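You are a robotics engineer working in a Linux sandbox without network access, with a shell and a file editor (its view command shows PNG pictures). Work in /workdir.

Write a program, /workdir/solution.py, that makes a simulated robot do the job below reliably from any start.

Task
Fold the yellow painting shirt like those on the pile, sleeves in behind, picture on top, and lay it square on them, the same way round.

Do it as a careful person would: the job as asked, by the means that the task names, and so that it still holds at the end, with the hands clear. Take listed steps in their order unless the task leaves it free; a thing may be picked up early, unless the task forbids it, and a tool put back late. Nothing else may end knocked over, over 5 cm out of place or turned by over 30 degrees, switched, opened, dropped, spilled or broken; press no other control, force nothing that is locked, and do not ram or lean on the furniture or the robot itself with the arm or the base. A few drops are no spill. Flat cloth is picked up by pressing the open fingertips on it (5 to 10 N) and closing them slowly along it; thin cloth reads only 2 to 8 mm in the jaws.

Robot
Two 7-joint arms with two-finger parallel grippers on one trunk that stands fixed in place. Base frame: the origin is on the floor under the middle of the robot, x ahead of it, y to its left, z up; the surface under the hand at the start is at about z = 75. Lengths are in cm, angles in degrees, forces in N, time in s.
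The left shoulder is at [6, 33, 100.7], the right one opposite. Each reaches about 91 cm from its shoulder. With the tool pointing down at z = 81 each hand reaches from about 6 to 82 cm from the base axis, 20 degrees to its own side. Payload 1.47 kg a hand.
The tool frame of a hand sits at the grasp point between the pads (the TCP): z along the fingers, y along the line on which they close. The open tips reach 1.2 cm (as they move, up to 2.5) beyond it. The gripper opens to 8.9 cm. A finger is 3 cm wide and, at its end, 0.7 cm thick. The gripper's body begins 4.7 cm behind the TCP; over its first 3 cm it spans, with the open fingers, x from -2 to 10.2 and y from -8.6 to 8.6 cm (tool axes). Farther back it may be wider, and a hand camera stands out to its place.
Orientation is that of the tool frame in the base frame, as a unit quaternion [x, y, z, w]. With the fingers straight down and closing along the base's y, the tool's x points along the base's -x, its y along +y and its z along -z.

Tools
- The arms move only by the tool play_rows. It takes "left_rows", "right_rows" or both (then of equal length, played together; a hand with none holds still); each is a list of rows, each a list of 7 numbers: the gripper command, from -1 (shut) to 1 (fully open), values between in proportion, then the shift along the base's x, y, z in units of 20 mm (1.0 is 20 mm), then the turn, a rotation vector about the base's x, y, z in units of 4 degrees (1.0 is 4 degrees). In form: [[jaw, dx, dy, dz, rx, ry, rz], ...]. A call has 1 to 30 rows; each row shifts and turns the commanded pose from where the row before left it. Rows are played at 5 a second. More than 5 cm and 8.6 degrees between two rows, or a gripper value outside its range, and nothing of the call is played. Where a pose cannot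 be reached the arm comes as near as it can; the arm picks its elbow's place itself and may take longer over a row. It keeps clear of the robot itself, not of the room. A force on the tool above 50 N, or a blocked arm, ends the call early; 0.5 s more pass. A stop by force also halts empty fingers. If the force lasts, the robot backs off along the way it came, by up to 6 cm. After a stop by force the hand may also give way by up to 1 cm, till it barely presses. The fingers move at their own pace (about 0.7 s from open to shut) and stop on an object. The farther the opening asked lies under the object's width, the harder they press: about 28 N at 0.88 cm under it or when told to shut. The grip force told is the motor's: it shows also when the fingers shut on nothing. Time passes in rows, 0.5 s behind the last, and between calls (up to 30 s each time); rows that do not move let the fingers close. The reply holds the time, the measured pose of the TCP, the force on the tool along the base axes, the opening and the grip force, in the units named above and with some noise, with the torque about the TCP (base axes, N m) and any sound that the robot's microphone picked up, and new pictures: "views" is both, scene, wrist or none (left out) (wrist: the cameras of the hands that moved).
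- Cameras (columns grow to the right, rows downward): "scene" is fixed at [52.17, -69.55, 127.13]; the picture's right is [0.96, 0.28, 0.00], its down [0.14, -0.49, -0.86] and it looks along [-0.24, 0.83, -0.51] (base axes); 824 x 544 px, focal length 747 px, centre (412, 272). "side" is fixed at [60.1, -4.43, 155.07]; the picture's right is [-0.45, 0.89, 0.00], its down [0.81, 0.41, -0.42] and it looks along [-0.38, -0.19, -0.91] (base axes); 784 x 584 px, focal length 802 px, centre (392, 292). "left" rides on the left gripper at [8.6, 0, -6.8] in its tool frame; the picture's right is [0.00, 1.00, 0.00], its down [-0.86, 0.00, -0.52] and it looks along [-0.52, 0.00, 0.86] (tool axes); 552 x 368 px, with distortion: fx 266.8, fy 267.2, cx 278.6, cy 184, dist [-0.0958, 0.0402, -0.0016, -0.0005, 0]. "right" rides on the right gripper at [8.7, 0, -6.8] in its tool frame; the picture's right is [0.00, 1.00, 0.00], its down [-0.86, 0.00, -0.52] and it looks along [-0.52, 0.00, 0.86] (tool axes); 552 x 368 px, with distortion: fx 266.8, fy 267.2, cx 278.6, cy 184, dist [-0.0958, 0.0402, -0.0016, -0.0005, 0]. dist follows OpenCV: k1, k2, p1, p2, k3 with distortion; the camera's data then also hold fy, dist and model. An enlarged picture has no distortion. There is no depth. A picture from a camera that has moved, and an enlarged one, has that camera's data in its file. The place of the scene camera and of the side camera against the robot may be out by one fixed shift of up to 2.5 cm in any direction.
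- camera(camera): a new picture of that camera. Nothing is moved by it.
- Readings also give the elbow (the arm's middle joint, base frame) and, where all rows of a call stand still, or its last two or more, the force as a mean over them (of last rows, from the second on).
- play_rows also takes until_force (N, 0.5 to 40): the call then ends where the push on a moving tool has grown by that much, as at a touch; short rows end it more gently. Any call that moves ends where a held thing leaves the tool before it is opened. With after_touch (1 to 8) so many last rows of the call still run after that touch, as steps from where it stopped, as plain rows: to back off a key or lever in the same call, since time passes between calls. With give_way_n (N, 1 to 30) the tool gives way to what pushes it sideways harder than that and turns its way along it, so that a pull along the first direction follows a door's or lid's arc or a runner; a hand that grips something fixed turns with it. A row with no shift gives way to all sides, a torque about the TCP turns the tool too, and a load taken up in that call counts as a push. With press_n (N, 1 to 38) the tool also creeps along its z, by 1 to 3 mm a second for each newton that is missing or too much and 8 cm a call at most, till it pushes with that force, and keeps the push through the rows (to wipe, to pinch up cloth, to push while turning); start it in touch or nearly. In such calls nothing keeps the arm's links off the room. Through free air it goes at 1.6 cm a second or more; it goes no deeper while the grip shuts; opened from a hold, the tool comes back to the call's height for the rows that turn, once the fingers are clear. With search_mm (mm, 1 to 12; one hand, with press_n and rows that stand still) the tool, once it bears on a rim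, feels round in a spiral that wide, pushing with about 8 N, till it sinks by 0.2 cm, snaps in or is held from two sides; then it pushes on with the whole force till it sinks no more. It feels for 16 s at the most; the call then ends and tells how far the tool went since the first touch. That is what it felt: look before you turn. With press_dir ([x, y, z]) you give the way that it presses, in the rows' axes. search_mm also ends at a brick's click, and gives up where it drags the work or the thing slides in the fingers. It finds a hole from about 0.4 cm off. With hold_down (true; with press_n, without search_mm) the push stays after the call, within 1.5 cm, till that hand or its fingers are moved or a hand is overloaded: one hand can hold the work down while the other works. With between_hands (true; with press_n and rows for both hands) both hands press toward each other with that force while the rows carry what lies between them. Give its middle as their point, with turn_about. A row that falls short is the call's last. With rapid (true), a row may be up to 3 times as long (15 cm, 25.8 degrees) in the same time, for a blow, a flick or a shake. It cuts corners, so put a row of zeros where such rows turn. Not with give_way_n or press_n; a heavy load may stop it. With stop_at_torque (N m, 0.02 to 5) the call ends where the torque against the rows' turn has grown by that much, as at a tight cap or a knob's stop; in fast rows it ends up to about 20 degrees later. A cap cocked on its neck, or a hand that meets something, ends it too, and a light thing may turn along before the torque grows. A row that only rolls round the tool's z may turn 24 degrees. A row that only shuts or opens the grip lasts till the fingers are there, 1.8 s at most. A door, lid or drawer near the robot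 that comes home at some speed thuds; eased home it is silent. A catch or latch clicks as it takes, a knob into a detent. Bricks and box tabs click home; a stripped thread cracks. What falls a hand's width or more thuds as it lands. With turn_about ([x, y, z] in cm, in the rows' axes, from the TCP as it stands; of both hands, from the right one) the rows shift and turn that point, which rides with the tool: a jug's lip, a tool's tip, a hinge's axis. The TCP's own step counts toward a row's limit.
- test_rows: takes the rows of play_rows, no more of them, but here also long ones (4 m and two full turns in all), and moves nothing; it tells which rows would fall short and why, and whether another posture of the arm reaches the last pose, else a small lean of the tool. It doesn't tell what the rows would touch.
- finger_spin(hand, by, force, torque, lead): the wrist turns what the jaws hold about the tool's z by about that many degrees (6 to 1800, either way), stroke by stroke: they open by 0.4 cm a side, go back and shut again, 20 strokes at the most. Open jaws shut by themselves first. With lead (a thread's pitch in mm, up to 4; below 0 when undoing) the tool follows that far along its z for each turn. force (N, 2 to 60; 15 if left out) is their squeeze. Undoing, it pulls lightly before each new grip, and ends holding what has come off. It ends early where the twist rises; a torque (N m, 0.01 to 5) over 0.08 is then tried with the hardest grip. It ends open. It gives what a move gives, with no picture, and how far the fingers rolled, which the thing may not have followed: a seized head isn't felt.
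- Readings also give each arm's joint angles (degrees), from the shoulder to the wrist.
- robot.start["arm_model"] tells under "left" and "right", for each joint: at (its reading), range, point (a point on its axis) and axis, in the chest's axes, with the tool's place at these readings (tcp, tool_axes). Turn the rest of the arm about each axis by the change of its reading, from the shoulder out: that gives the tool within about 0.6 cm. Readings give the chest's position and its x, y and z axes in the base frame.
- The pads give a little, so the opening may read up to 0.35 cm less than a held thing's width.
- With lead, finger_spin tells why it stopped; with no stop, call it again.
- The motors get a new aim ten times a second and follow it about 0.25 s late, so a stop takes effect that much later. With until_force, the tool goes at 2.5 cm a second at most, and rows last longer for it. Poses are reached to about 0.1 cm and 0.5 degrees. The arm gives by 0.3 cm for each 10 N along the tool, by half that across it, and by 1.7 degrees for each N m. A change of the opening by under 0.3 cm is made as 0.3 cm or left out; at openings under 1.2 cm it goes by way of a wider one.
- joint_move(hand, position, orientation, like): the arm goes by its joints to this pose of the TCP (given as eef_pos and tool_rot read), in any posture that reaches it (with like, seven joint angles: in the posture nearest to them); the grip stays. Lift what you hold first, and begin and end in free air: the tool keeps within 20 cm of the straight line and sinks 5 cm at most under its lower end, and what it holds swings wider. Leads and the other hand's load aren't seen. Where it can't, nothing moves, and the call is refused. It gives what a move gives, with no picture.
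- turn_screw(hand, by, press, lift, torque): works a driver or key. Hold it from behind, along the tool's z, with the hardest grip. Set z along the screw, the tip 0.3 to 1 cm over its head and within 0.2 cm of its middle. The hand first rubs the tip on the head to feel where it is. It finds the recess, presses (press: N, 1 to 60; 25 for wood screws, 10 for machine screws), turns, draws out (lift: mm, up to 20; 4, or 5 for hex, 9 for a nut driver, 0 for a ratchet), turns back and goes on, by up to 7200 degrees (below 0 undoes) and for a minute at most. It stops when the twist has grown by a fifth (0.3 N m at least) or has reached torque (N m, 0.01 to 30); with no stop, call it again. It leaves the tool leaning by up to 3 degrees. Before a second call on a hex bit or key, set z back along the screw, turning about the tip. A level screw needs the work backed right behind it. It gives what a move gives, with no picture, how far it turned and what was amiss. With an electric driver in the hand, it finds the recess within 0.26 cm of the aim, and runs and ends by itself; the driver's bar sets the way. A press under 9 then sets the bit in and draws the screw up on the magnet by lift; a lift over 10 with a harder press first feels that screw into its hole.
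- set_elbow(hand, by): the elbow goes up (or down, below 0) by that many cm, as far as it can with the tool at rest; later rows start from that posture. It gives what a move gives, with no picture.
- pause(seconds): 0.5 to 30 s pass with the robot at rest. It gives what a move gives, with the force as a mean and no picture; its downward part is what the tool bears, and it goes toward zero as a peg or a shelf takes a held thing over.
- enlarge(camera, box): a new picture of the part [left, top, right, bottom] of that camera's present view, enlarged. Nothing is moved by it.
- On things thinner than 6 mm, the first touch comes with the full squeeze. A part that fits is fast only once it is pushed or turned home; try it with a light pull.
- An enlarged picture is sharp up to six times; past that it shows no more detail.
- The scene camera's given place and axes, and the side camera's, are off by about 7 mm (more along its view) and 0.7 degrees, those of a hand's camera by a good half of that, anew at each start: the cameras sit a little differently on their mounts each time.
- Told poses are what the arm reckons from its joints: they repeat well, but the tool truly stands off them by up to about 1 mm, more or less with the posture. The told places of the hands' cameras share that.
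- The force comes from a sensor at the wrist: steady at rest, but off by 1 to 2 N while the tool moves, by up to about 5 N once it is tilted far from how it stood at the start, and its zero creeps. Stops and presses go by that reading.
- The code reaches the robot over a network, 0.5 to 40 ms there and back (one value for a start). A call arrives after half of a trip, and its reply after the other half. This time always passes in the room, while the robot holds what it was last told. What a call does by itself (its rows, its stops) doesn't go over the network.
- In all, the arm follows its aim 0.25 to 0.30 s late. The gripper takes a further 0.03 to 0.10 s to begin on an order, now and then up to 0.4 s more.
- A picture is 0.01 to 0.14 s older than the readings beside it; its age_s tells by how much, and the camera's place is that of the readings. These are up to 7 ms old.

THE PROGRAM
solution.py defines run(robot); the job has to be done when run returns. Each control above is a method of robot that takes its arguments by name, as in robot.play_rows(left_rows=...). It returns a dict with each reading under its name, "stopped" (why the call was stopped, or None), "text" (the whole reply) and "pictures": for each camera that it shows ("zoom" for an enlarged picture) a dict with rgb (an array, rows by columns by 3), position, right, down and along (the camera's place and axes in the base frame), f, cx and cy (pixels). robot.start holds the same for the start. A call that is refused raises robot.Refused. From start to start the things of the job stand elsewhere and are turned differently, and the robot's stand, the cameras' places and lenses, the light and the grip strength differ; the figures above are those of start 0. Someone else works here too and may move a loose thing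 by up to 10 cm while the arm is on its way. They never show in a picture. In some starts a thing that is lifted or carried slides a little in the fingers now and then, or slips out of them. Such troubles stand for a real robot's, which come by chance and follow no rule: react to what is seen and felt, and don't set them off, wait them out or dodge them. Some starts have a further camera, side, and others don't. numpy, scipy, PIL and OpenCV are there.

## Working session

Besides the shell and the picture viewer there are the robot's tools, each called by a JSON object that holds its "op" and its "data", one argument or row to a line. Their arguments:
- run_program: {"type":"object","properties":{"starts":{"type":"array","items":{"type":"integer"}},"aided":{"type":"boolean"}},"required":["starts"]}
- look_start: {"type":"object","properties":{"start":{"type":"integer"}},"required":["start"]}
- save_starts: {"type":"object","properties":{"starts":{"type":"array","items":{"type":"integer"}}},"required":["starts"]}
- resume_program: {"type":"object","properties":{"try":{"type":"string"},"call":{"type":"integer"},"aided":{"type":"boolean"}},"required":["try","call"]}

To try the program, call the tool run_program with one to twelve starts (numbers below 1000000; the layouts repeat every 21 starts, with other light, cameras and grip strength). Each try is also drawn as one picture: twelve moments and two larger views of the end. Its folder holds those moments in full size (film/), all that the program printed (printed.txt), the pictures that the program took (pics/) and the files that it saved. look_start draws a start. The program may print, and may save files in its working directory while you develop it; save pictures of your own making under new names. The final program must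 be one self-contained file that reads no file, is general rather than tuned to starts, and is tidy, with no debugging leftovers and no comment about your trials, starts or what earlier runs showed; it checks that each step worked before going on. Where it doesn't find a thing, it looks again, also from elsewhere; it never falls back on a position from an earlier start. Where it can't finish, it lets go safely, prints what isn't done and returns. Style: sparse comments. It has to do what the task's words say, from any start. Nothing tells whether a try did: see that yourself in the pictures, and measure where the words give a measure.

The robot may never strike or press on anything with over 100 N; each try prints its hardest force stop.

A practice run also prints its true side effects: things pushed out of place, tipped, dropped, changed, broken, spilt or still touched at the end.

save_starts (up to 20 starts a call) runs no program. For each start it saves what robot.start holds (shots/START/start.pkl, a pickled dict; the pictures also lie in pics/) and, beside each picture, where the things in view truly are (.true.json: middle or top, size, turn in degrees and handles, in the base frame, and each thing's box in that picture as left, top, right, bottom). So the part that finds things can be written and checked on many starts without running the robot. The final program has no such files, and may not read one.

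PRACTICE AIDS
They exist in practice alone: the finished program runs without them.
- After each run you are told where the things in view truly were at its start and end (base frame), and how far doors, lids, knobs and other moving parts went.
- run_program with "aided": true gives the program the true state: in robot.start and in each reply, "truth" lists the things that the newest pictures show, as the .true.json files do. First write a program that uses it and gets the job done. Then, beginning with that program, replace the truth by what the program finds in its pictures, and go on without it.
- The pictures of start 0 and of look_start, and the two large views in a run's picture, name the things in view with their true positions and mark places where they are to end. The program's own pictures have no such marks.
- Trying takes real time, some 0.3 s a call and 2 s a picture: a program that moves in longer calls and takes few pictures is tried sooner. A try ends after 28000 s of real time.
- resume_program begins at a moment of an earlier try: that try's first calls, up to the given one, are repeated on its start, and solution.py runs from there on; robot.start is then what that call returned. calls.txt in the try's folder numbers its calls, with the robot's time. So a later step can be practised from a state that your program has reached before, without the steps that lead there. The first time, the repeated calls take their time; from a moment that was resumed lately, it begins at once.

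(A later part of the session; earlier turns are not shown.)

```bash
cd /workdir; cat dev/core.py
```

```text
"""Spreads the crumpled shirt face down, folds it and lays it on the pile. Lengths in cm, angles in degrees."""
import itertools

import cv2
import numpy as np
from scipy.spatial.transform import Rotation

HANDS = ("left", "right")
SIDE = {"left": 1, "right": -1}
OTHER = {"left": "right", "right": "left"}
SHOULDER = {h: np.array([6.0, 33.0 * SIDE[h], 100.7]) for h in HANDS}
WRIST_SPAN = (22.5, 62.5)
FULL_OPEN = 8.9
TIP = 2.45

# In tool axes, from the shut fingertips.
CAMERA_AT = np.array([8.65, 0.0, -9.25])
CAMERA_TILT = 31.1
HAND_CORNERS = np.array([[-2, 7, -7], [-2, -7, -7], [4, 7, -7], [4, -7, -7], [11, 2, -8], [11, -2, -8], [-6, 0, -11]])
HAND_BALLS = np.array([[0, 0, -2.5, 3], [0, 4.5, -7.5, 3], [0, -4.5, -7.5, 3], [8.7, 0, -10, 3], [-4, 0, -13.5, 3],
                       [0, 0, -12.5, 5.5], [0, 0, -20.5, 5.5], [0, 0, -28.5, 6.5]])

TABLE = 75.0
HEM = 31.6
LENGTH = 43.5
BITE = 3.0
CELL = 0.2


class Trouble(Exception):
    """A step did not work out."""


# ---------------------------------------------------------------- geometry

def unit(v):
    v = np.asarray(v, float)
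    return v / max(np.linalg.norm(v), 1e-9)


def heading(deg):
    return np.array([np.cos(np.radians(deg)), np.sin(np.radians(deg))])


def bearing(v):
    return float(np.degrees(np.arctan2(v[1], v[0])))


def wrap(deg, period=360):
    return (deg + period / 2) % period - period / 2


def dist(a, b):
    return float(np.linalg.norm(np.subtract(a, b)))


def signed_area(polygon):
    x, y = np.asarray(polygon).T
    return float(x @ np.roll(y, -1) - y @ np.roll(x, -1)) / 2


def centroid(polygon):
    m = cv2.moments(np.asarray(polygon, np.float32))
    return np.array([m["m10"], m["m01"]]) / m["m00"]


def depth_in(polygon, point):
    return cv2.pointPolygonTest(np.asarray(polygon, np.float32), (float(point[0]), float(point[1])), True)


def hull(points):
    return cv2.convexHull(np.asarray(points, np.float32))[:, 0].astype(float)


def overlap(a, b):
    return cv2.intersectConvexConvex(np.float32(a), np.float32(b))[0] > 0


class Frame:
    """A place on the table with a size: u points to the collar, v to the left of that."""

    def __init__(self, origin, turn, size=(0, 0)):
        self.origin, self.turn, self.size = np.asarray(origin, float), turn, np.asarray(size, float)
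        self.u, self.v = heading(turn), heading(turn + 90)

    def world(self, points):
        return self.origin + np.asarray(points, float) @ [self.u, self.v]

    def local(self, points):
        return (np.asarray(points, float) - self.origin) @ np.transpose([self.u, self.v])

    def corners(self, margin=0.0):
        return self.world(np.array([(1, 1), (-1, 1), (-1, -1), (1, -1)]) * (self.size / 2 + margin))

    def pushed(self, way, length, turn):
        chord = length * np.sinc(turn / 360) * heading(self.turn + way + turn / 2)
        return Frame(self.origin + chord, self.turn + turn, self.size)


# ---------------------------------------------------------------- arms
# A pose is [x, y, z, az, tx, ty, opening]: the place of the shut fingertips, the bearing of the hand's
# camera side, and the lean by which the fingertips swing away from straight down.

def orientation(az, tx=0.0, ty=0.0):
    return Rotation.from_rotvec([ty, -tx, 0], degrees=True) * Rotation.from_euler("ZX", [az, 180], degrees=True)


def finger_axis(lean):
    size = np.radians(np.linalg.norm(lean))
    return np.r_[unit(lean) * np.sin(size), -np.cos(size)]


def outward(hand, p):
    return bearing(np.asarray(p)[:2] - SHOULDER[hand][:2])


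def radius(hand, p):
    return dist(np.asarray(p)[:2], SHOULDER[hand][:2])


def wrist_of(hand, p, lean):
    z = finger_axis(lean)
    arm = np.asarray(p) - SHOULDER[hand] - 27.15 * z
    return SHOULDER[hand] + arm - 7.6 * unit(arm - z * (arm @ z))


def strain(hand, p, lean):
    """By how much a pose puts the wrist too far from the shoulder, or (below 0) too near."""
    span = dist(wrist_of(hand, p, lean), SHOULDER[hand])
    return span - np.clip(span, *WRIST_SPAN)


def within_reach(hand, pose):
    """The pose, leant as far as the arm needs to get there, with the hand's body clear of the table."""
    pose = pose.copy()
    out = heading(outward(hand, pose))
    now = strain(hand, pose[:3], pose[4:6])
    while now and np.linalg.norm(pose[4:6]) < 75:
        lean = pose[4:6] + np.sign(now) * out
        then = strain(hand, pose[:3], lean)
        if abs(then) >= abs(now):
            break
        pose[4:6], now = lean, then
    pose[2] = max(pose[2], TABLE + 0.7 - orientation(*pose[3:6]).apply(HAND_CORNERS)[:, 2].min())
    return pose


def arm_balls(hand, p, az, lean):
    """Centres and radii of balls that cover hand and forearm."""
    wrist = wrist_of(hand, p, lean)
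    line = wrist - SHOULDER[hand]
    span = min(np.linalg.norm(line), 64.8)
    along = (span ** 2 + 29.8 ** 2 - 35.1 ** 2) / (2 * span)
    up = unit([0, 0, 1] - unit(line) * unit(line)[2])
    elbow = SHOULDER[hand] + unit(line) * along + up * np.sqrt(max(29.8 ** 2 - along ** 2, 0))
    forearm = [np.r_[wrist + (elbow - wrist) * t, 6.5] for t in np.linspace(0, 1, 5)]
    return np.vstack([np.c_[p + orientation(az, *lean).apply(HAND_BALLS[:, :3]), HAND_BALLS[:, 3]], forearm])


def gap(balls, others):
    apart = np.linalg.norm(balls[:, None, :3] - others[:, :3], axis=2)
    return float(np.min(apart - balls[:, 3:] - others[:, 3]))


def each(hands, **fields):
    return {h: dict(fields) for h in hands}


def parked(hand):
    return dict(p=np.r_[SHOULDER[hand][:2] + [32, 12 * SIDE[hand]], TABLE + 34], az=20 * SIDE[hand], lean=(0, 0))


def viewing_pose(hand, target, height):
    """Pose whose camera has the target in the part of its picture that the fingers leave free."""
    az = outward(hand, target)
    for back in np.arange(0, 45, 2.0):
        eye = np.r_[target[:2] - back * heading(az), TABLE + height]
        lean = heading(az) * (CAMERA_TILT - 13 + np.degrees(np.arctan2(back, height)))
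        p = eye - orientation(az, *lean).apply(CAMERA_AT)
        if strain(hand, p, lean) <= 0:
            break
    return dict(p=p, az=az, lean=lean, w=FULL_OPEN)


class Arms:
    FIELDS = {"p": slice(0, 3), "xy": slice(0, 2), "z": 2, "az": 3, "lean": slice(4, 6), "w": 6}

    def __init__(self, robot):
        self.robot = robot
        self.reply = robot.start
        self.pose = {}
        for h in HANDS:
            self._read_pose(h)

    def _read_pose(self, hand):
        z = self.rotation(hand).as_matrix()[:, 2]
        lean = unit(z[:2]) * np.degrees(np.arccos(np.clip(-z[2], -1, 1)))
        upright = Rotation.from_rotvec([-lean[1], lean[0], 0], degrees=True) * self.rotation(hand)
        wound = outward(hand, self.tip(hand)) + SIDE[hand] * self.reply[hand + "_joint angles"][6]
        az = wound + wrap(bearing(upright.as_matrix()[:, 0]) - wound)
        opening = 0.0 if self.reply[hand + "_gripper_force"] > 5 else self.reply[hand + "_gripper_width"]
        self.pose[hand] = np.r_[self.tip(hand), az, lean, opening]

    def rotation(self, hand):
        return Rotation.from_quat(self.reply[hand + "_tool_rot"])

    def tip(self, hand):
        return self.reply[hand + "_eef_pos"] + self.rotation(hand).apply([0, 0, TIP])

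    def holds(self, hand):
        return self.pose[hand][6] < 0.1 and self.reply[hand + "_gripper_width"] > 0.15

    def _sample(self, ways, speed, spin):
        hands = [h for h in HANDS if any(h in way for way in ways)]
        now = {h: np.r_[self.tip(h), self.pose[h][3:]] for h in hands}
        track = {h: [] for h in hands}
        for way in ways:
            goal = {h: now[h].copy() for h in hands}
            for h in hands:
                for key, value in way.get(h, {}).items():
                    if key == "by":
                        goal[h][:3] += value
                    else:
                        goal[h][self.FIELDS[key]] = value
            count = way.get("rows", 1)
            if "rows" not in way:
                for h in hands:
                    change = within_reach(h, goal[h]) - within_reach(h, now[h])
                    seconds = max(np.linalg.norm(change[:3]) / way.get("speed", speed), np.linalg.norm(change[3:6]) / spin)
                    count = max(count, int(np.ceil(5 * seconds)))
            for h in hands:
                track[h] += [within_reach(h, now[h] + (goal[h] - now[h]) * (i + 1) / count) for i in range(count)]
            now = goal
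        return track

    def _rows(self, hand, poses, scale):
        p, turn = np.array(self.reply[hand + "_eef_pos"], float), self.rotation(hand)
        rows = []
        for pose in poses:
            shift = pose[:3] - TIP * finger_axis(pose[4:6]) - p
            shift *= min(1, scale * 4.95 / max(1e-6, np.linalg.norm(shift)))
            spin = (orientation(*pose[3:6]) * turn.inv()).as_rotvec(degrees=True)
            spin *= min(1, scale * 8.55 / max(1e-6, np.linalg.norm(spin)))
            jaw = np.clip(2 * pose[6] / FULL_OPEN - 1, -1, 1)
            rows.append([float(v) for v in (jaw, *shift / 2, *spin / 4)])
            p, turn = p + shift, Rotation.from_rotvec(spin, degrees=True) * turn
        return rows

    def move(self, *ways, speed=23.0, **options):
        """Plays waypoints {hand: {field: value}}; tells whether all were played."""
        scale = 2 if options.get("rapid") else 1
        track = self._sample(ways, speed, 39 * scale)
        for first in range(0, len(next(iter(track.values()))), 30):
            part = {h: poses[first:first + 30] for h, poses in track.items()}
            rows = {h + "_rows": self._rows(h, poses, scale) for h, poses in part.items()}
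            self.reply = self.robot.play_rows(**rows, **options)
            for h, poses in part.items():
                self.pose[h] = poses[-1]
                if self.reply["stopped"]:
                    self._read_pose(h)
            if self.reply["stopped"]:
                return False
        return True

    def _straighten(self, hand, pose):
        """Goes to a pose by the joints, in the plain elbow-up posture."""
        out = outward(hand, pose)
        like = [-SIDE[hand] * out, -10, 0, 100, 0, 80, SIDE[hand] * (pose[3] - out)]
        try:
            self.reply = self.robot.joint_move(
                hand=hand, position=(pose[:3] - TIP * finger_axis(pose[4:6])).tolist(),
                orientation=orientation(*pose[3:6]).as_quat().tolist(), like=[float(v) for v in like])
        except self.robot.Refused:
            return
        self._read_pose(hand)

    def fly(self, poses):
        """Brings empty hands to poses through free air."""
        for h in poses:
            joints = self.reply[h + "_joint angles"]
            if max(abs(joints[0]) - 40, abs(joints[2]), abs(joints[4])) > 85:
                self.move({h: parked(h)}, speed=35, rapid=True)
                self._straighten(h, self.pose[h])
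        for _ in range(3):
            if self.move(poses, speed=35, rapid=True) and all(dist(self.tip(h), self.pose[h][:3]) < 1.5 for h in poses):
                return
            for h in poses:
                self._read_pose(h)
            self.move(each(poses, by=[0, 0, 5]), {h: parked(h) for h in poses})
            for h in poses:
                self._straighten(h, self.pose[h])
        raise Trouble("an arm does not get to its place")

    def picture(self, hand, box=None):
        if box is None:
            return self.robot.camera(camera=hand)["pictures"][hand]
        return self.robot.enlarge(camera=hand, box=list(box))["pictures"]["zoom"]


def pinch_options(hand, grip, slack, wall, facing):
    """Poses in which the shut fingertips stand on a grip (spot, way inward), with their cost."""
    spot, inward = grip
    out = outward(hand, spot)
    options = []
    for turn in range(-180, 180, 15):
        az = out + wrap(bearing(inward) + 90 + turn - out)
        if abs(wrap(turn, 180)) > slack or abs(az - out) > 135:
            continue
        for size in (0, -8, 8, -15, 15, -21, 22, 29, 36, 43, 50):
            lean = heading(az) * size
            tilt = np.radians(abs(size))
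            heel = 1.5 * np.r_[unit(lean) * np.cos(tilt) * min(1, abs(size) / 40), np.sin(tilt)]
            p = np.r_[spot, TABLE] + heel
            if strain(hand, p, lean) or strain(hand, p + [0, 0, 3], lean):
                continue
            balls = arm_balls(hand, p, az, lean)
            if np.max(balls[:, 0] + balls[:, 3]) < wall:
                cost = 0.6 * abs(wrap(turn, 180)) + 0.7 * abs(size) + 0.15 * abs(az - (out if facing is None else facing))
                options.append((cost, {hand: dict(p=p, az=az, lean=lean)}, balls))
    return options


def plan_pinch(grips, slack, wall, facing=None):
    """Cost and poses for {hand: grip}, with the two arms clear of each other."""
    options = [pinch_options(h, grip, slack, wall, facing) for h, grip in grips.items()]
    for choice in sorted(itertools.product(*options), key=lambda choice: sum(option[0] for option in choice)):
        costs, poses, balls = zip(*choice)
        if len(choice) == 1 or gap(*balls) > 1:
            return sum(costs), {**poses[0], **poses[-1]}
    return np.inf, None


# ---------------------------------------------------------------- cameras

def project(pic, points):
    ray = np.asarray(points, float) - pic["position"]
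    depth = np.maximum(ray @ pic["along"], 1e-3)
    x, y = np.clip(ray @ pic["right"] / depth, -1.6, 1.6), np.clip(ray @ pic["down"] / depth, -1.6, 1.6)
    if "dist" in pic:
        k1, k2, p1, p2, k3 = pic["dist"]
        r = x * x + y * y
        x, y = x * k + 2 * p1 * x * y + p2 * (r + 2 * x * x), y * k + p1 * (r + 2 * y * y) + 2 * p2 * x * y
    return np.stack([pic["cx"] + pic["f"] * x, pic["cy"] + pic.get("fy", pic["f"]) * y], -1)


def colour_ratios(rgb):
    log = np.log(cv2.GaussianBlur(rgb.astype(np.float32), (0, 0), 0.8) + 4)
    return log[..., 0] - log[..., 1], log[..., 1] - log[..., 2], log[..., 1]


def disc(cm):
    size = 2 * int(round(cm / CELL)) + 1
    return cv2.getStructuringElement(cv2.MORPH_ELLIPSE, (size, size))


class View:
    """A picture redrawn as a map of a level plane; rows run along x, columns along y."""

    def __init__(self, pic, centre, height, half=50.0):
        self.pic, self.height = pic, height
        self.eye = np.asarray(pic["position"], float)
        self.origin = np.asarray(centre, float)[:2] - half
        steps = np.arange(int(2 * half / CELL)) * CELL
        x, y = np.meshgrid(steps + self.origin[0], steps + self.origin[1], indexing="ij")
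        self.xy = np.stack([x, y], -1)
        uv = project(pic, np.dstack([x, y, np.full_like(x, height)])).astype(np.float32)
        red, yellow, light = colour_ratios(pic["rgb"])
        lit = light > np.percentile(light, 60) - 0.85
        top = lit & (red < np.percentile(red[lit], 15))
        layers = np.dstack([red - np.median(red[top]), yellow - np.median(yellow[top]), lit]).astype(np.float32)
        red, yellow, lit = np.moveaxis(cv2.remap(layers, uv[..., 0], uv[..., 1], cv2.INTER_LINEAR), -1, 0)
        self.cloth = (red + 0.4 * yellow > 0.33) & ((lit > 0.9) | (yellow > 0.4))
        self.seen = (lit > 0.9) | self.cloth
        self.pink = self.cloth & (red > 0.4) & (yellow < 0.2)
        self.table = self.seen & (red - 0.4 * yellow < 0.1) & ~self.cloth

    def cells(self, points):
        return (np.asarray(points) - self.origin)[..., ::-1] / CELL

    def fill(self, polygon):
        mask = np.zeros(self.cloth.shape, np.uint8)
        cv2.fillPoly(mask, [np.round(self.cells(polygon) * 16).astype(np.int32)], 1, shift=4)
        return mask

    def sample(self, layer, points):
        at = self.cells(points).astype(np.float32)
        return cv2.remap(layer, at[..., 0], at[..., 1], cv2.INTER_LINEAR, borderMode=cv2.BORDER_REPLICATE)

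    def scale(self, height):
        """How much larger things at another height show in this map."""
        return (self.eye[2] - self.height) / (self.eye[2] - height)

    def hidden_by(self, polygon, top):
        seen_at = [self.eye[:2] + (polygon - self.eye[:2]) * self.scale(z) for z in (TABLE, top)]
        return self.fill(hull(np.vstack(seen_at))) > 0

    def outlines(self, mask, least=60.0, neck=0.4):
        """Anticlockwise outlines of a mask's patches, largest first."""
        mask = cv2.morphologyEx(mask.astype(np.uint8), cv2.MORPH_OPEN, disc(neck))
        found = cv2.findContours(mask, cv2.RETR_EXTERNAL, cv2.CHAIN_APPROX_NONE)[0]
        found = [c[:, 0, ::-1] * CELL + self.origin for c in found if cv2.contourArea(c) * CELL ** 2 > least]
        return sorted((c if signed_area(c) > 0 else c[::-1] for c in found), key=signed_area, reverse=True)

    def whole(self, outline):
        rim = cv2.dilate(self.fill(outline), disc(1.2)) > cv2.dilate(self.fill(outline), disc(0.6))
        return np.count_nonzero(rim & ~self.seen) * CELL ** 2 < 1.5

    def print_on(self, outline):
        """The points of the shirt's pink picture that show inside an outline."""
        pink = cv2.morphologyEx(self.pink.astype(np.uint8), cv2.MORPH_OPEN, disc(0.4))
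        return self.xy[(pink & self.fill(outline)) > 0]

    def block(self, outline, turn, foot):
        """The frame of a folded garment whose top lies in this map's plane and whose sides go down to foot."""
        axes = Frame(self.eye[:2], turn)
        low, high = axes.local(outline).min(0), axes.local(outline).max(0)
        low, high = np.where(low > 0, low / self.scale(foot), low), np.where(high < 0, high / self.scale(foot), high)
        return Frame(axes.world((low + high) / 2), turn, high - low)


# ---------------------------------------------------------------- shapes

def side_at(points, u, side, spread=1.5):
    """How far an outline, given in the shirt's frame, reaches to one side at a place along it."""
    return np.max(side * points[abs(points[:, 0] - u) < spread, 1], initial=-99)


def end_at(points, v, end, spread=1.5):
    return end * side_at(points[:, ::-1], v, end, spread)


def find_hem(view, outline):
    """The frame on the hem's middle that fits the outline best, and its mean misfit."""
    inside = view.fill(outline)
    depth = CELL * (cv2.distanceTransform(inside, cv2.DIST_L2, 5) - cv2.distanceTransform(1 - inside, cv2.DIST_L2, 5))
    rim = [(0, v) for v in np.linspace(-14.5, 14.5, 11)]
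    rim += [(u, s * HEM / 2) for u in np.linspace(1.5, 17, 6) for s in (1, -1)]
    body = list(itertools.product(np.linspace(6, 30, 4), np.linspace(-12, 12, 4)))
    model = np.array(rim + body) @ [1, 1j]

    def misfit(poses):
        at = (poses[:, :2] @ [1, 1j])[:, None] + np.exp(1j * np.radians(poses[:, 2:])) * model
        found = view.sample(depth, np.stack([at.real, at.imag], -1))
        return np.minimum(abs(found[:, :len(rim)]), 5).mean(1) + 0.5 * np.clip(-found[:, len(rim):], 0, 5).mean(1)

    chords = np.roll(outline, -45, 0) - np.roll(outline, 45, 0)
    seeds = np.c_[outline, np.degrees(np.arctan2(chords[:, 1], chords[:, 0])) + 90][::10]
    steps = np.array(list(itertools.product(range(-2, 3), repeat=3))) * [1, 1, 3]
    fits = []
    for pose in seeds[np.argsort(misfit(seeds))[:8]]:
        for size in (1.2, 0.6, 0.3, 0.1):
            pose = min(zip(misfit(pose + size * steps), map(tuple, pose + size * steps)))[1]
        fits.append((misfit(np.array([pose]))[0], pose))
    error, pose = min(fits)
    return Frame(pose[:2], pose[2]), error


def hem_grips(hem, outline, inset=2.0):
    """Grips across the side edges next to the hem's corners, by side."""
    points = hem.local(outline)
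    grips = {}
    for s in (1, -1):
        near = points[points[:, 0] < 7]
        u = near[np.argmax(s * near[:, 1] - near[:, 0]), 0] + inset
        grips[s] = hem.world([u, s * (side_at(points, u, s) - BITE)]), -s * hem.v
    return grips


def tip_grip(outline, tip):
    inward = unit(outline[np.linalg.norm(outline - tip, axis=1) < 7].mean(0) - tip + 0.01 * (centroid(outline) - tip))
    return tip + BITE * inward, inward


def lies_flat(hem, outline):
    points = hem.local(outline)
    sides = np.array([[side_at(points, u, s, 0.5) for u in range(4, 21, 4)] for s in (1, -1)])
    sleeves = np.array([side_at(points, 32, s, 7) for s in (1, -1)])
    tops = np.array([[end_at(points, s * v, 1) for v in (5, 11)] for s in (1, -1)])
    return (np.all(abs(sides - HEM / 2) < 1.3) and np.all(sleeves > HEM / 2 + 2.5)
            and np.all(abs(tops - [LENGTH, LENGTH - 2.5]) < 2.2) and np.all(abs(tops[0] - tops[1]) < 1.8))
```

```bash
cd /workdir; cat dev/job.py
```

```text
# ---------------------------------------------------------------- the job

def pair(centre, facing, width, z):
    """Poses of two hands that hold a line of cloth between them."""
    lean = 18 * abs(np.sin(np.radians(facing)))
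    return {h: dict(p=np.r_[centre + SIDE[h] * width / 2 * heading(facing + 90), z], az=facing, lean=(0, -SIDE[h] * lean))
            for h in HANDS}


def pusher(hand, pile, way, back=0.0):
    """Pose with both open fingertips against the lowest shirt's side, the hand leaning clear of what lies above."""
    ahead = heading(pile.turn + way)
    spot = pile.origin - ahead * (pile.size[1] / 2 + 1.0 + back)
    out = outward(hand, spot)
    return dict(p=np.r_[spot, TABLE - 0.3], az=out + wrap(bearing(-ahead) - out), lean=18 * ahead, w=FULL_OPEN)


def laying_strain(place):
    """How far beyond easy reach the hands get in laying a folded shirt on a place."""
    radii = np.array([[radius(h, place.world([u, 7 * SIDE[h]])) for u in (11, -8)] for h in HANDS])
    return np.maximum(radii - 77, 0).max(1).sum() + np.maximum(30 - radii, 0).sum()


class Job:
    def __init__(self, robot):
        self.arms = Arms(robot)
        self.pile = self.home = self.pile_top = self.where = None

    # ------------------------------------------------------------ seeing

    def survey(self):
        """Finds the table's top and the pile."""
        for x, height in ((56, 68), (46, 74), (66, 74)):
            self.arms.fly({h: viewing_pose(h, np.array([x, 28.0 * SIDE[h]]), height) for h in HANDS})
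            views = [View(self.arms.picture(h), (55, 0), TABLE, 90) for h in HANDS]
            tops = [c for view in views for c in view.outlines(view.table, neck=1.5)[:1]]
            if not tops:
                continue
            self.table = hull(np.vstack(tops))
            (self.near, _), (self.wall, self.left) = self.table.min(0), self.table.max(0)
            self.collar = max(self.near + 3, 27)
            found = [(view.whole(c), len(view.print_on(c)) * CELL ** 2, centroid(c))
                     for view in views for c in view.outlines(view.cloth, neck=3) if depth_in(self.table, centroid(c)) > 0]
            for _, _, spot in sorted((f for f in found if f[1] > 10), key=lambda f: f[:2], reverse=True):
                if self.find_pile(spot):
                    others = [f[2] for f in found if dist(f[2], spot) > 15]
                    self.where = others[0] if others else np.array([self.near + 25, self.middle()])
                    return
        raise Trouble("the pile was not found")

    def view_of(self, where, height, level, box, hand=None):
        hand = hand or min(HANDS, key=lambda h: radius(h, where))
        poses = {hand: viewing_pose(hand, where, height)}
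        if not self.arms.holds(OTHER[hand]):
            poses[OTHER[hand]] = parked(OTHER[hand])
        self.arms.fly(poses)
        return View(self.arms.picture(hand, box), where, level)

    def find_pile(self, spot, extra=0.0):
        """Looks at the pile from close by; tells whether it was seen whole and alone."""
        for height in (46, 60):
            view = self.view_of(spot, height, (self.pile_top or TABLE + 4) + extra, (86, 0, 466, 253))
            for outline in view.outlines(view.cloth) + view.outlines(view.cloth, neck=3):
                _, sides, angle = cv2.minAreaRect(np.float32(outline))
                picture = view.print_on(outline)
                if not (16 < min(sides) < 25 and max(sides) < 29 and signed_area(outline) > 0.8 * np.prod(sides)
                        and len(picture) * CELL ** 2 > 10 and dist(centroid(outline), spot) < 14 and view.whole(outline)):
                    continue
                turn = angle + 90 * round((bearing(centroid(outline) - picture.mean(0)) - angle) / 90)
                self.pile = view.block(outline, wrap(turn), TABLE + 0.5)
                if self.pile_top is None:
                    self.pile_top = self.feel_height(self.pile)
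                    self.pile = view.block(view.eye[:2] + (outline - view.eye[:2]) / view.scale(self.pile_top), wrap(turn), TABLE + 0.5)
                return True
        return False

    def feel_height(self, place):
        hand = min(HANDS, key=lambda h: radius(h, place.origin))
        self.arms.fly({hand: dict(p=np.r_[place.origin, TABLE + 9], az=outward(hand, place.origin), lean=(0, 0), w=1.5)})
        touched = not self.arms.move({hand: dict(z=TABLE + 1)}, speed=5, until_force=3)
        height = self.arms.tip(hand)[2] + 0.03 * self.arms.reply[hand + "_force"][2]
        self.arms.move({hand: dict(by=[0, 0, 8])})
        if not touched:
            raise Trouble("the pile was not felt where it was seen")
        return height

    def look(self, height=62, level=0.5, hand=None):
        """A view of the shirt and its outline."""
        box = (76, 0, 476, 267)
        for attempt in range(4):
            view = self.view_of(self.where, height, TABLE + level, box, hand)
            free = view.fill(self.table) & ~view.hidden_by(self.pile.corners(2), self.pile_top)
            free = free | (cv2.dilate(view.fill(self.table), disc(8)) > view.fill(self.table))
            outlines = view.outlines(view.cloth & free)
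            if outlines and (hand or attempt > 1 or view.whole(outlines[0])):
                self.where = centroid(outlines[0])
                return view, outlines[0]
            self.where = centroid(outlines[0]) if outlines else np.array([self.near + 25, self.middle() + 25 * (attempt - 1)])
            height, box = 70, box if outlines else None
        raise Trouble("the shirt was not found")

    # ------------------------------------------------------------ room on the table

    def free_span(self):
        return self.pile.corners()[:, 1].max() + 3, self.left - 3

    def middle(self):
        return float(np.clip(np.mean(self.free_span()), -14, 14))

    def clear_line(self, pile):
        """The least y on which the spread shirt keeps clear of the pile."""
        corners = pile.corners()
        rim = np.vstack([np.linspace(a, b, 5) for a, b in zip(corners, np.roll(corners, 1, 0))])
        return float(np.max(rim[:, 1] + np.where(rim[:, 0] < self.collar + 24, 27, 20)))

    def make_room(self):
        far = self.collar + LENGTH - 8
        limit = min(self.left - 26, np.clip(np.sqrt(max(81 ** 2 - far ** 2, 0)) - 20, 4, 17))
        if self.clear_line(self.pile) > limit:
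            self.push(self.best_push(self.pushes(lambda pile: 3 * max(self.clear_line(pile) - limit + 3, 0)))[1])

    # ------------------------------------------------------------ moving the pile

    def pushes(self, cost_of):
        """Pushes along arcs (way, length, turn), and None for no push, cheapest first."""
        options = [(cost_of(self.pile), None)]
        for push in itertools.product((90, -90), range(2, 45), range(-60, 61, 4)):
            if abs(push[2]) < 2.8 * push[1]:
                options.append((cost_of(self.pile.pushed(*push)) + 1.5 + 0.04 * push[1] + 0.02 * abs(push[2]), push))
        return sorted(options, key=lambda option: option[0])

    def pile_hand(self):
        return min(HANDS, key=lambda h: radius(h, self.home.origin))

    def best_push(self, options, obstacle=None):
        hand = self.pile_hand()
        for cost, push in options:
            if push is None:
                return cost, None
            way, length, turn = push
            path = [self.pile.pushed(way, length * s, turn * s) for s in (1, 0.7, 0.4)]
            if obstacle is not None and any(overlap(pile.corners(), obstacle.corners(2.5)) for pile in path):
                continue
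            poses = [pusher(hand, self.pile, way), pusher(hand, path[0], way), pusher(hand, path[0], -way)]
            if (min(depth_in(self.table, corner) for corner in path[0].corners()) > -1.5
                    and all(abs(strain(hand, p["p"], p["lean"])) < 2 and abs(p["az"] - outward(hand, p["p"])) < 155 for p in poses)):
                return cost, push

    def push(self, push, extra=0.0):
        if push is None:
            return
        arms, hand = self.arms, self.pile_hand()
        way, length, turn = push
        start = pusher(hand, self.pile, way, back=3)
        arms.fly({hand: dict(start, p=start["p"] + [0, 0, 16])})
        arms.move({hand: dict(by=[0, 0, -10])})
        if not arms.move({hand: dict(z=start["p"][2])}, speed=5, until_force=6):
            arms.move({hand: dict(by=[0, 0, 14])})
            self.find_pile(self.pile.origin, extra)
            return
        path = [self.pile.pushed(way, length * s, turn * s) for s in np.linspace(0, 1, int(length / 1.8) + 2)]
        ways = [{hand: pusher(hand, path[0], way), "speed": 6}] + [{hand: pusher(hand, pile, way), "rows": 1} for pile in path[1:]]
        arms.move(*ways, {hand: {}, "rows": 1}, {hand: pusher(hand, path[-1], way, back=3)}, {hand: dict(by=[0, 0, 14])})
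        self.pile = path[-1]
        self.find_pile(self.pile.origin, extra)

    def off_home(self, pile):
        return dist(pile.origin, self.home.origin) + 0.12 * abs(wrap(pile.turn - self.home.turn))

    def return_pile(self, extra):
        for _ in range(3):
            if self.off_home(self.pile) > 2.5:
                self.push(self.best_push(self.pushes(lambda pile: 2 * self.off_home(pile)))[1], extra)

    # ------------------------------------------------------------ handling cloth

    def plan(self, grips, slack, hands=None):
        """The cheapest way to give grips to hands: cost, poses and {hand: grip}."""
        plans = []
        for order in [hands] if hands else itertools.permutations(HANDS, len(grips)):
            given = dict(zip(order, grips))
            facing = bearing(given["left"][0] - given["right"][0]) - 90 if len(given) == 2 else None
            if facing is None or abs(wrap(facing)) < 125:
                plans.append((*plan_pinch(given, slack, self.wall, facing and wrap(facing)), given))
        return min(plans, key=lambda plan: plan[0], default=(np.inf, None, None))

    def pinch(self, plan, opening=BITE + 1.2, force=7):
        """One finger holds the cloth on the grip's spot while the other sweeps its edge into the jaws."""
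        _, poses, grips = plan
        if poses is None:
            raise Trouble("the cloth is out of reach")
        arms = self.arms
        sweep = {}
        for h, (_, inward) in grips.items():
            line = heading(poses[h]["az"] + 90)
            sweep[h] = np.r_[line * (line @ inward) * opening / 2, 0]
        idle = {h: parked(h) for h in HANDS if h not in poses and not arms.holds(h)}
        arms.fly({**idle, **{h: dict(pose, p=pose["p"] - sweep[h] + [0, 0, 7], w=opening) for h, pose in poses.items()}})
        landed = arms.move({h: dict(z=pose["p"][2] + 0.6) for h, pose in poses.items()}, speed=12)
        if landed:
            arms.move({**each(poses), "rows": 2}, {**{h: dict(w=0, by=sweep[h]) for h in poses}, "rows": round(opening)},
                      {**each(poses), "rows": 1}, press_n=force)
        if not landed or not all(map(arms.holds, poses)):
            raise Trouble("the fingers did not catch the cloth")
        return list(poses)

    def haul(self, *ways, **options):
        """Moves hands that hold cloth, and checks that they still do."""
        played = self.arms.move(*ways, **options)
        if not played or not all(self.arms.holds(h) for h in HANDS if h in ways[0]):
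            raise Trouble("the cloth slipped from the fingers")

    def release(self, ways, brush=BITE):
        """Opens, and strokes the edge that stood between the fingers down along {hand: way}."""
        self.arms.move({**{h: dict(w=2.6, by=np.r_[0.3 * way, 0]) for h, way in ways.items()}, "rows": 2},
                       {**{h: dict(by=np.r_[brush * way, 0.6]) for h, way in ways.items()}, "speed": 8},
                       each(ways, by=[0, 0, 9]))

    def swing(self, goal):
        """Waypoints that bring two hands to their poses with the line between them turning evenly."""
        arms = self.arms
        ends = []
        for tips in ([arms.tip(h) for h in HANDS], [goal[h]["p"] for h in HANDS]):
            line = (tips[0] - tips[1])[:2]
            ends.append(np.r_[np.mean(tips, 0)[:2], wrap(bearing(line) - 90), np.linalg.norm(line)])
        ways = []
        for s in np.linspace(0, 1, 2 + int(abs(ends[1][2] - ends[0][2]) / 22))[1:]:
            state = ends[0] + s * (ends[1] - ends[0])
            way = pair(state[:2], *state[2:], 0)
            for h in HANDS:
                now = arms.pose[h]
                way[h]["p"][2] = now[2] + (goal[h]["p"][2] - now[2]) * s ** 0.5
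                way[h].update(az=now[3] + s * (goal[h]["az"] - now[3]), lean=now[4:6] + s * (goal[h]["lean"] - now[4:6]))
            ways.append(way)
        return ways

    def lay(self, end, facing, width, length, drop=None):
        """Lifts the shirt by both hands and draws it out flat along the table to end."""
        ahead, drop = heading(facing), drop or length
        self.haul(each(HANDS, by=[0, 0, 5]), *self.swing(pair(end - (length + 4) * ahead, facing, width, TABLE + drop + 5)))
        self.haul(pair(end - (length - 1) * ahead, facing, width, TABLE + drop - 2), pair(end - 8 * ahead, facing, width, TABLE + 5),
                  {**pair(end, facing, width, TABLE + 1.3), "speed": 12})
        line = [self.arms.tip(h)[:2] for h in HANDS]
        self.release({h: SIDE[h] * heading(facing + 90) for h in HANDS})
        self.where = end - length / 2 * ahead
        return line

    def lay_ahead(self, width, length):
        low, high = self.free_span()
        width = min(width, 2 * min(self.middle() - low, high - self.middle()) - 6)
        return self.lay(np.array([max(self.near + 3, 31) + length, self.middle()]), 0, width, length, length + 3)

    def trail(self, hand, keep):
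        """Hangs the shirt from one hand and draws it to that hand's side, so that its farthest point trails."""
        side, x, y = SIDE[hand], max(self.near + 17, 44), self.middle()
        az = np.clip(self.arms.pose[hand][3], -75, 75)
        self.haul({hand: dict(by=[0, 0, 12])},
                  {hand: dict(p=[x, y - 15 * side, TABLE + 56], az=az, lean=(0, 0))})
        end = [x, y + 32 * side, TABLE + 22] if keep else [x, y + 19 * side, TABLE + 2.5]
        self.haul({hand: dict(p=[x, y + 10 * side, TABLE + 26])}, {hand: dict(p=end)})
        if not keep:
            self.release({hand: np.array([0, side])})
        self.where = np.array([x, y])

    def let_go(self):
        """Puts down whatever is held, in the middle of the free space."""
        arms = self.arms
        holders = [h for h in HANDS if arms.holds(h)][:1]
        empty = [h for h in HANDS if h not in holders]
        arms.move({**each(empty, w=5), "rows": 2}, {h: dict(z=max(arms.tip(h)[2] + 3, TABLE + 15)) for h in empty})
        for h in holders:
            if arms.tip(h)[2] < TABLE + 3:
                arms.move({h: dict(w=4), "rows": 2}, {h: dict(by=[0, 0, 12])})
                continue
            try:
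                arms.fly({OTHER[h]: parked(OTHER[h])})
                self.trail(h, keep=False)
            except Trouble:
                arms.move({h: dict(w=5), "rows": 2}, {h: dict(z=max(arms.tip(h)[2], TABLE + 15))})

    # ------------------------------------------------------------ spreading

    def pinch_farthest(self, outline, score, hands=None):
        """Pinches the outline's point of highest score that lies on the free table and in reach."""
        points = outline[::4]
        for tip in points[np.argsort(-score(points))]:
            grip = tip_grip(outline, tip)
            if depth_in(self.table, tip) > 2 and depth_in(self.pile.corners(), tip) < -3.5:
                plan = self.plan([grip], 60, hands)
                if plan[1]:
                    return self.pinch(plan, opening=BITE + 2)[0]
        raise Trouble("the shirt is out of reach")

    def hang_out(self, outline):
        """Takes the lowest point of the hanging shirt twice, and lays it out by those two far ends."""
        arms = self.arms
        hand = self.pinch_farthest(outline, lambda points: np.linalg.norm(points - centroid(outline), axis=1))
        for keep in (False, True):
            self.trail(hand, keep)
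            start, hand = arms.tip(hand)[:2], OTHER[hand]
            _, outline = self.look(hand=hand)
            self.pinch_farthest(outline, lambda points: SIDE[hand] * (points[:, 1] - start[1]), [hand])
        return self.lay_ahead(dist(arms.tip("left")[:2], arms.tip("right")[:2]) + 5, 34)

    def turn_over_tip(self, outline, line):
        """Lays the shirt out again by its farthest tip and the nearer end of the line it hung from."""
        axis = Frame(np.mean(line, 0), bearing(line[0] - line[1]))
        points = axis.local(outline)
        tip = np.argmax(abs(points[:, 1]))
        plans = []
        for penalty, end in ((0, np.sign(points[tip, 0])), (60, -np.sign(points[tip, 0]))):
            corner = np.argmax(end * points[:, 0] - 0.5 * abs(points[:, 1]))
            plan = self.plan([tip_grip(outline, outline[i]) for i in (tip, corner)], 75)
            plans.append((plan[0] + penalty, *plan[1:]))
        self.pinch(min(plans, key=lambda plan: plan[0]), opening=BITE + 2)
        return self.lay_ahead(dist(self.arms.tip("left")[:2], self.arms.tip("right")[:2]), 38)

    def lay_by_hem(self, hem, outline, face_up):
        """Lays the shirt face down with its collar near or, if the hands must change corners first, sideways."""
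        grips = hem_grips(hem, outline)
        width = min(dist(grips[1][0], grips[-1][0]) + 1, HEM - 2 * BITE)
        left = 1 if face_up else -1
        plan = self.plan([grips[left], grips[-left]], 60, HANDS)
        if plan[1]:
            self.pinch(plan)
            y = min(max(0, self.clear_line(self.pile)), self.left - 26)
            return self.lay(np.array([self.collar + LENGTH - 2, y]), 0, width, LENGTH - 1.5)
        self.pinch(self.plan([grips[-left], grips[left]], 60, HANDS))
        low, high = self.free_span()
        side = 1 if low + high > 0 else -1
        y = np.clip((high if side > 0 else low) - 36 * side, -12, 12)
        return self.lay(np.array([max(self.near + 22, 48), y]), -90 * side, width, 32, LENGTH - 1.5)

    def spread(self):
        """Gets the shirt flat and face down with its collar near; gives its hem's frame and its outline."""
        line, by_hem, by_tip = None, 0, 0
        for _ in range(24):
            view, outline = self.look()
            hem, error = find_hem(view, outline)
            face_up = len(view.print_on(outline)) * CELL ** 2 > 8
            try:
                if error < 1.1 and not face_up and abs(wrap(hem.turn - 180)) < 15 and lies_flat(hem, outline):
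                    return hem, outline
                if error < 1.1 and by_hem < 5:
                    by_hem += 1
                    line = self.lay_by_hem(hem, outline, face_up)
                elif line is not None and by_tip < 3:
                    by_tip += 1
                    line = self.turn_over_tip(outline, line)
                else:
                    by_hem = by_tip = 0
                    line = self.hang_out(outline)
            except Trouble:
                line = None
                self.let_go()
        raise Trouble("the shirt could not be spread flat")

    # ------------------------------------------------------------ folding

    def arc(self, targets, height, rise):
        """Turns the held cloth over like a page, to {hand: spot}."""
        starts = {h: self.arms.tip(h) for h in targets}
        spans = {h: targets[h] - starts[h][:2] for h in targets}
        ways = []
        for s in np.linspace(0, 1, 5 + int(max(map(np.linalg.norm, spans.values())) / 3))[1:]:
            along = 0.3 * (1 - np.cos(np.pi * s)) + 0.4 * s
            up = rise * abs(np.sin(np.pi * s)) ** 0.8
            ways.append({"rows": 1, **{h: dict(xy=starts[h][:2] + along * spans[h], z=starts[h][2] + (TABLE + height - starts[h][2]) * s
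                                               + up * np.linalg.norm(spans[h])) for h in targets}})
        self.haul(*ways)

    def fold_in(self, shirt, spot, side, line, height, pull=0.0):
        """Folds one place of a side edge over the line that lies so far from the shirt's middle."""
        hand, = self.pinch(self.plan([(shirt.world(spot), -side * shirt.v)], 30))
        self.arc({hand: shirt.world([spot[0] + pull, 2 * side * line - spot[1]])}, height, 0.38)
        self.release({hand: -side * shirt.v})

    def fold_sides(self, shirt, outline):
        half = self.size[1] / 2
        grips = hem_grips(shirt, outline, 3.0)
        for s in (1, -1):
            self.fold_in(shirt, shirt.local(grips[s][0]), s, half - 0.3, 1.1)
        points = shirt.local(self.look(54)[1])
        for s, height in ((1, 1.5), (-1, 2.3)):
            sleeve = points[points[:, 0] > 20]
            tip = sleeve[s * sleeve[:, 1] > np.max(s * sleeve[:, 1]) - 0.8].mean(0)
            self.fold_in(shirt, tip - [0, s * (BITE - 0.4)], s, half - 0.9, height, pull=2.5)
        outline = self.look(54, 1.0)[1]
        points = shirt.local(outline)
        widths = np.array([side_at(points, u, 1, 1) + side_at(points, u, -1, 1) for u in range(3, 39, 5)])
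        if np.any(abs(widths - 2 * half) > 3.5):
            raise Trouble("the sides did not fold in straight")
        return outline

    def fold_collar_over(self, shirt, outline):
        points = shirt.local(outline)
        top, hem = points[:, 0].max(), end_at(points, 0, -1, 5)
        sides = [side_at(points, top - 6, s) * s for s in (1, -1)]
        spots = [np.array([end_at(points, v, 1) - BITE - 0.5, v]) for v in (sides[0] - 2.1, sides[1] + 2.1)]
        plan = self.plan([(shirt.world(spot), -shirt.u) for spot in spots], 20)
        hands = self.pinch(plan, opening=BITE + 1.6)
        back = max(shirt.world([hem, 0])[0] - 71, 0)
        self.haul(each(hands, by=[0, 0, 2.5]), each(hands, by=np.r_[back * shirt.u, 0]), speed=12)
        beyond = 2 * self.size[0] - (top - hem - 1.5) + 1.0
        shift = np.mean([s * side_at(points, 4, s) for s in (1, -1)]) - np.mean(sides)
        held = {h: shirt.local(plan[2][h][0]) for h in hands}
        self.arc({h: shirt.world([hem + back - beyond + top - u, v + shift]) for h, (u, v) in held.items()}, 2.4, 0.33)
        self.release({h: -shirt.u for h in hands}, BITE + 1.5)
        self.where = shirt.world([hem + back + 8, 0])
        return wrap(shirt.turn + 180)

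    def find_folded(self, turn):
        view, outline = self.look(46, 2.0)
        turn += wrap(cv2.minAreaRect(np.float32(outline))[2] - turn, 90)
        folded = view.block(outline, turn, TABLE + 0.5)
        if np.any(abs(folded.size - self.size) > 4) or len(view.print_on(outline)) * CELL ** 2 < 20:
            raise Trouble("the fold did not come out neat")
        return folded

    # ------------------------------------------------------------ stacking

    def transfer(self, folded, place, level):
        """Carries the folded shirt by the corners of its fold and draws it out flat on a place."""
        bite, reach = BITE + 1, folded.size / 2 - [0, 2.3]
        grips = [(folded.world([bite - reach[0], SIDE[h] * reach[1]]), folded.u) for h in HANDS]
        self.pinch(self.plan(grips, 20, HANDS), opening=bite + 1.6, force=9)
        held = {h: self.arms.pose[h].copy() for h in HANDS}
        spin = wrap(place.turn - folded.turn)
        turned = Frame((0, 0), spin)

        def over(u, height):
            return {h: dict(p=np.r_[place.world([u, SIDE[h] * reach[1]]), level + height], az=held[h][3] + spin,
                            lean=turned.world(held[h][4:6])) for h in HANDS}

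        hang = folded.size[0] - bite
        high = self.pile_top + hang + 3
        self.haul(each(HANDS, by=np.r_[3 * folded.u, 9]), {h: dict(xy=held[h][:2] + 9 * folded.u, z=high) for h in HANDS}, speed=13)
        self.haul(*self.swing(over(reach[0] + 1.5, high - level)), speed=15)
        self.haul(over(reach[0] - 0.5, hang), over(bite - reach[0] + 4, 5), over(bite - reach[0], 1.7), speed=10)
        self.release({h: -place.u for h in HANDS}, bite + 1.5)
        self.where = place.origin

    def fetch_pile(self, folded):
        """Brings the pile within reach of both hands, first putting the folded shirt aside if it is in the way."""
        self.find_pile(self.pile.origin)
        options = self.pushes(lambda pile: 0.6 * laying_strain(pile))
        choices = [(*self.best_push(options, folded), None)]
        for y in np.arange(self.left - 13, self.left - 45, -6):
            aside = Frame([max(self.near + 15, 44), y], 0, folded.size)
            if not overlap(aside.corners(3), self.pile.corners()):
                cost, push = self.best_push(options, aside)
                choices.append((cost + 3 + laying_strain(aside), push, aside))
        _, push, aside = min(choices, key=lambda choice: choice[0])
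        if aside:
            self.transfer(folded, aside, TABLE)
        self.push(push)
        return self.find_folded(aside.turn if aside else folded.turn) if push or aside else folded

    def fold_and_stack(self):
        self.make_room()
        shirt, outline = self.spread()
        turn = self.fold_collar_over(shirt, self.fold_sides(shirt, outline))
        folded = self.fetch_pile(self.find_folded(turn))
        self.transfer(folded, self.pile, self.pile_top)
        if not self.find_pile(self.pile.origin, 2.0):
            raise Trouble("the shirt does not lie square on the pile")

    def run(self):
        self.survey()
        self.home, self.size = self.pile, self.pile.size - 0.5
        for attempt in range(1, 5):
            try:
                self.fold_and_stack()
                break
            except Trouble as trouble:
                self.let_go()
                if attempt == 1:
                    print("Not done:", trouble)
                    break
        self.return_pile(2.0)
        self.arms.fly({h: parked(h) for h in HANDS})
```

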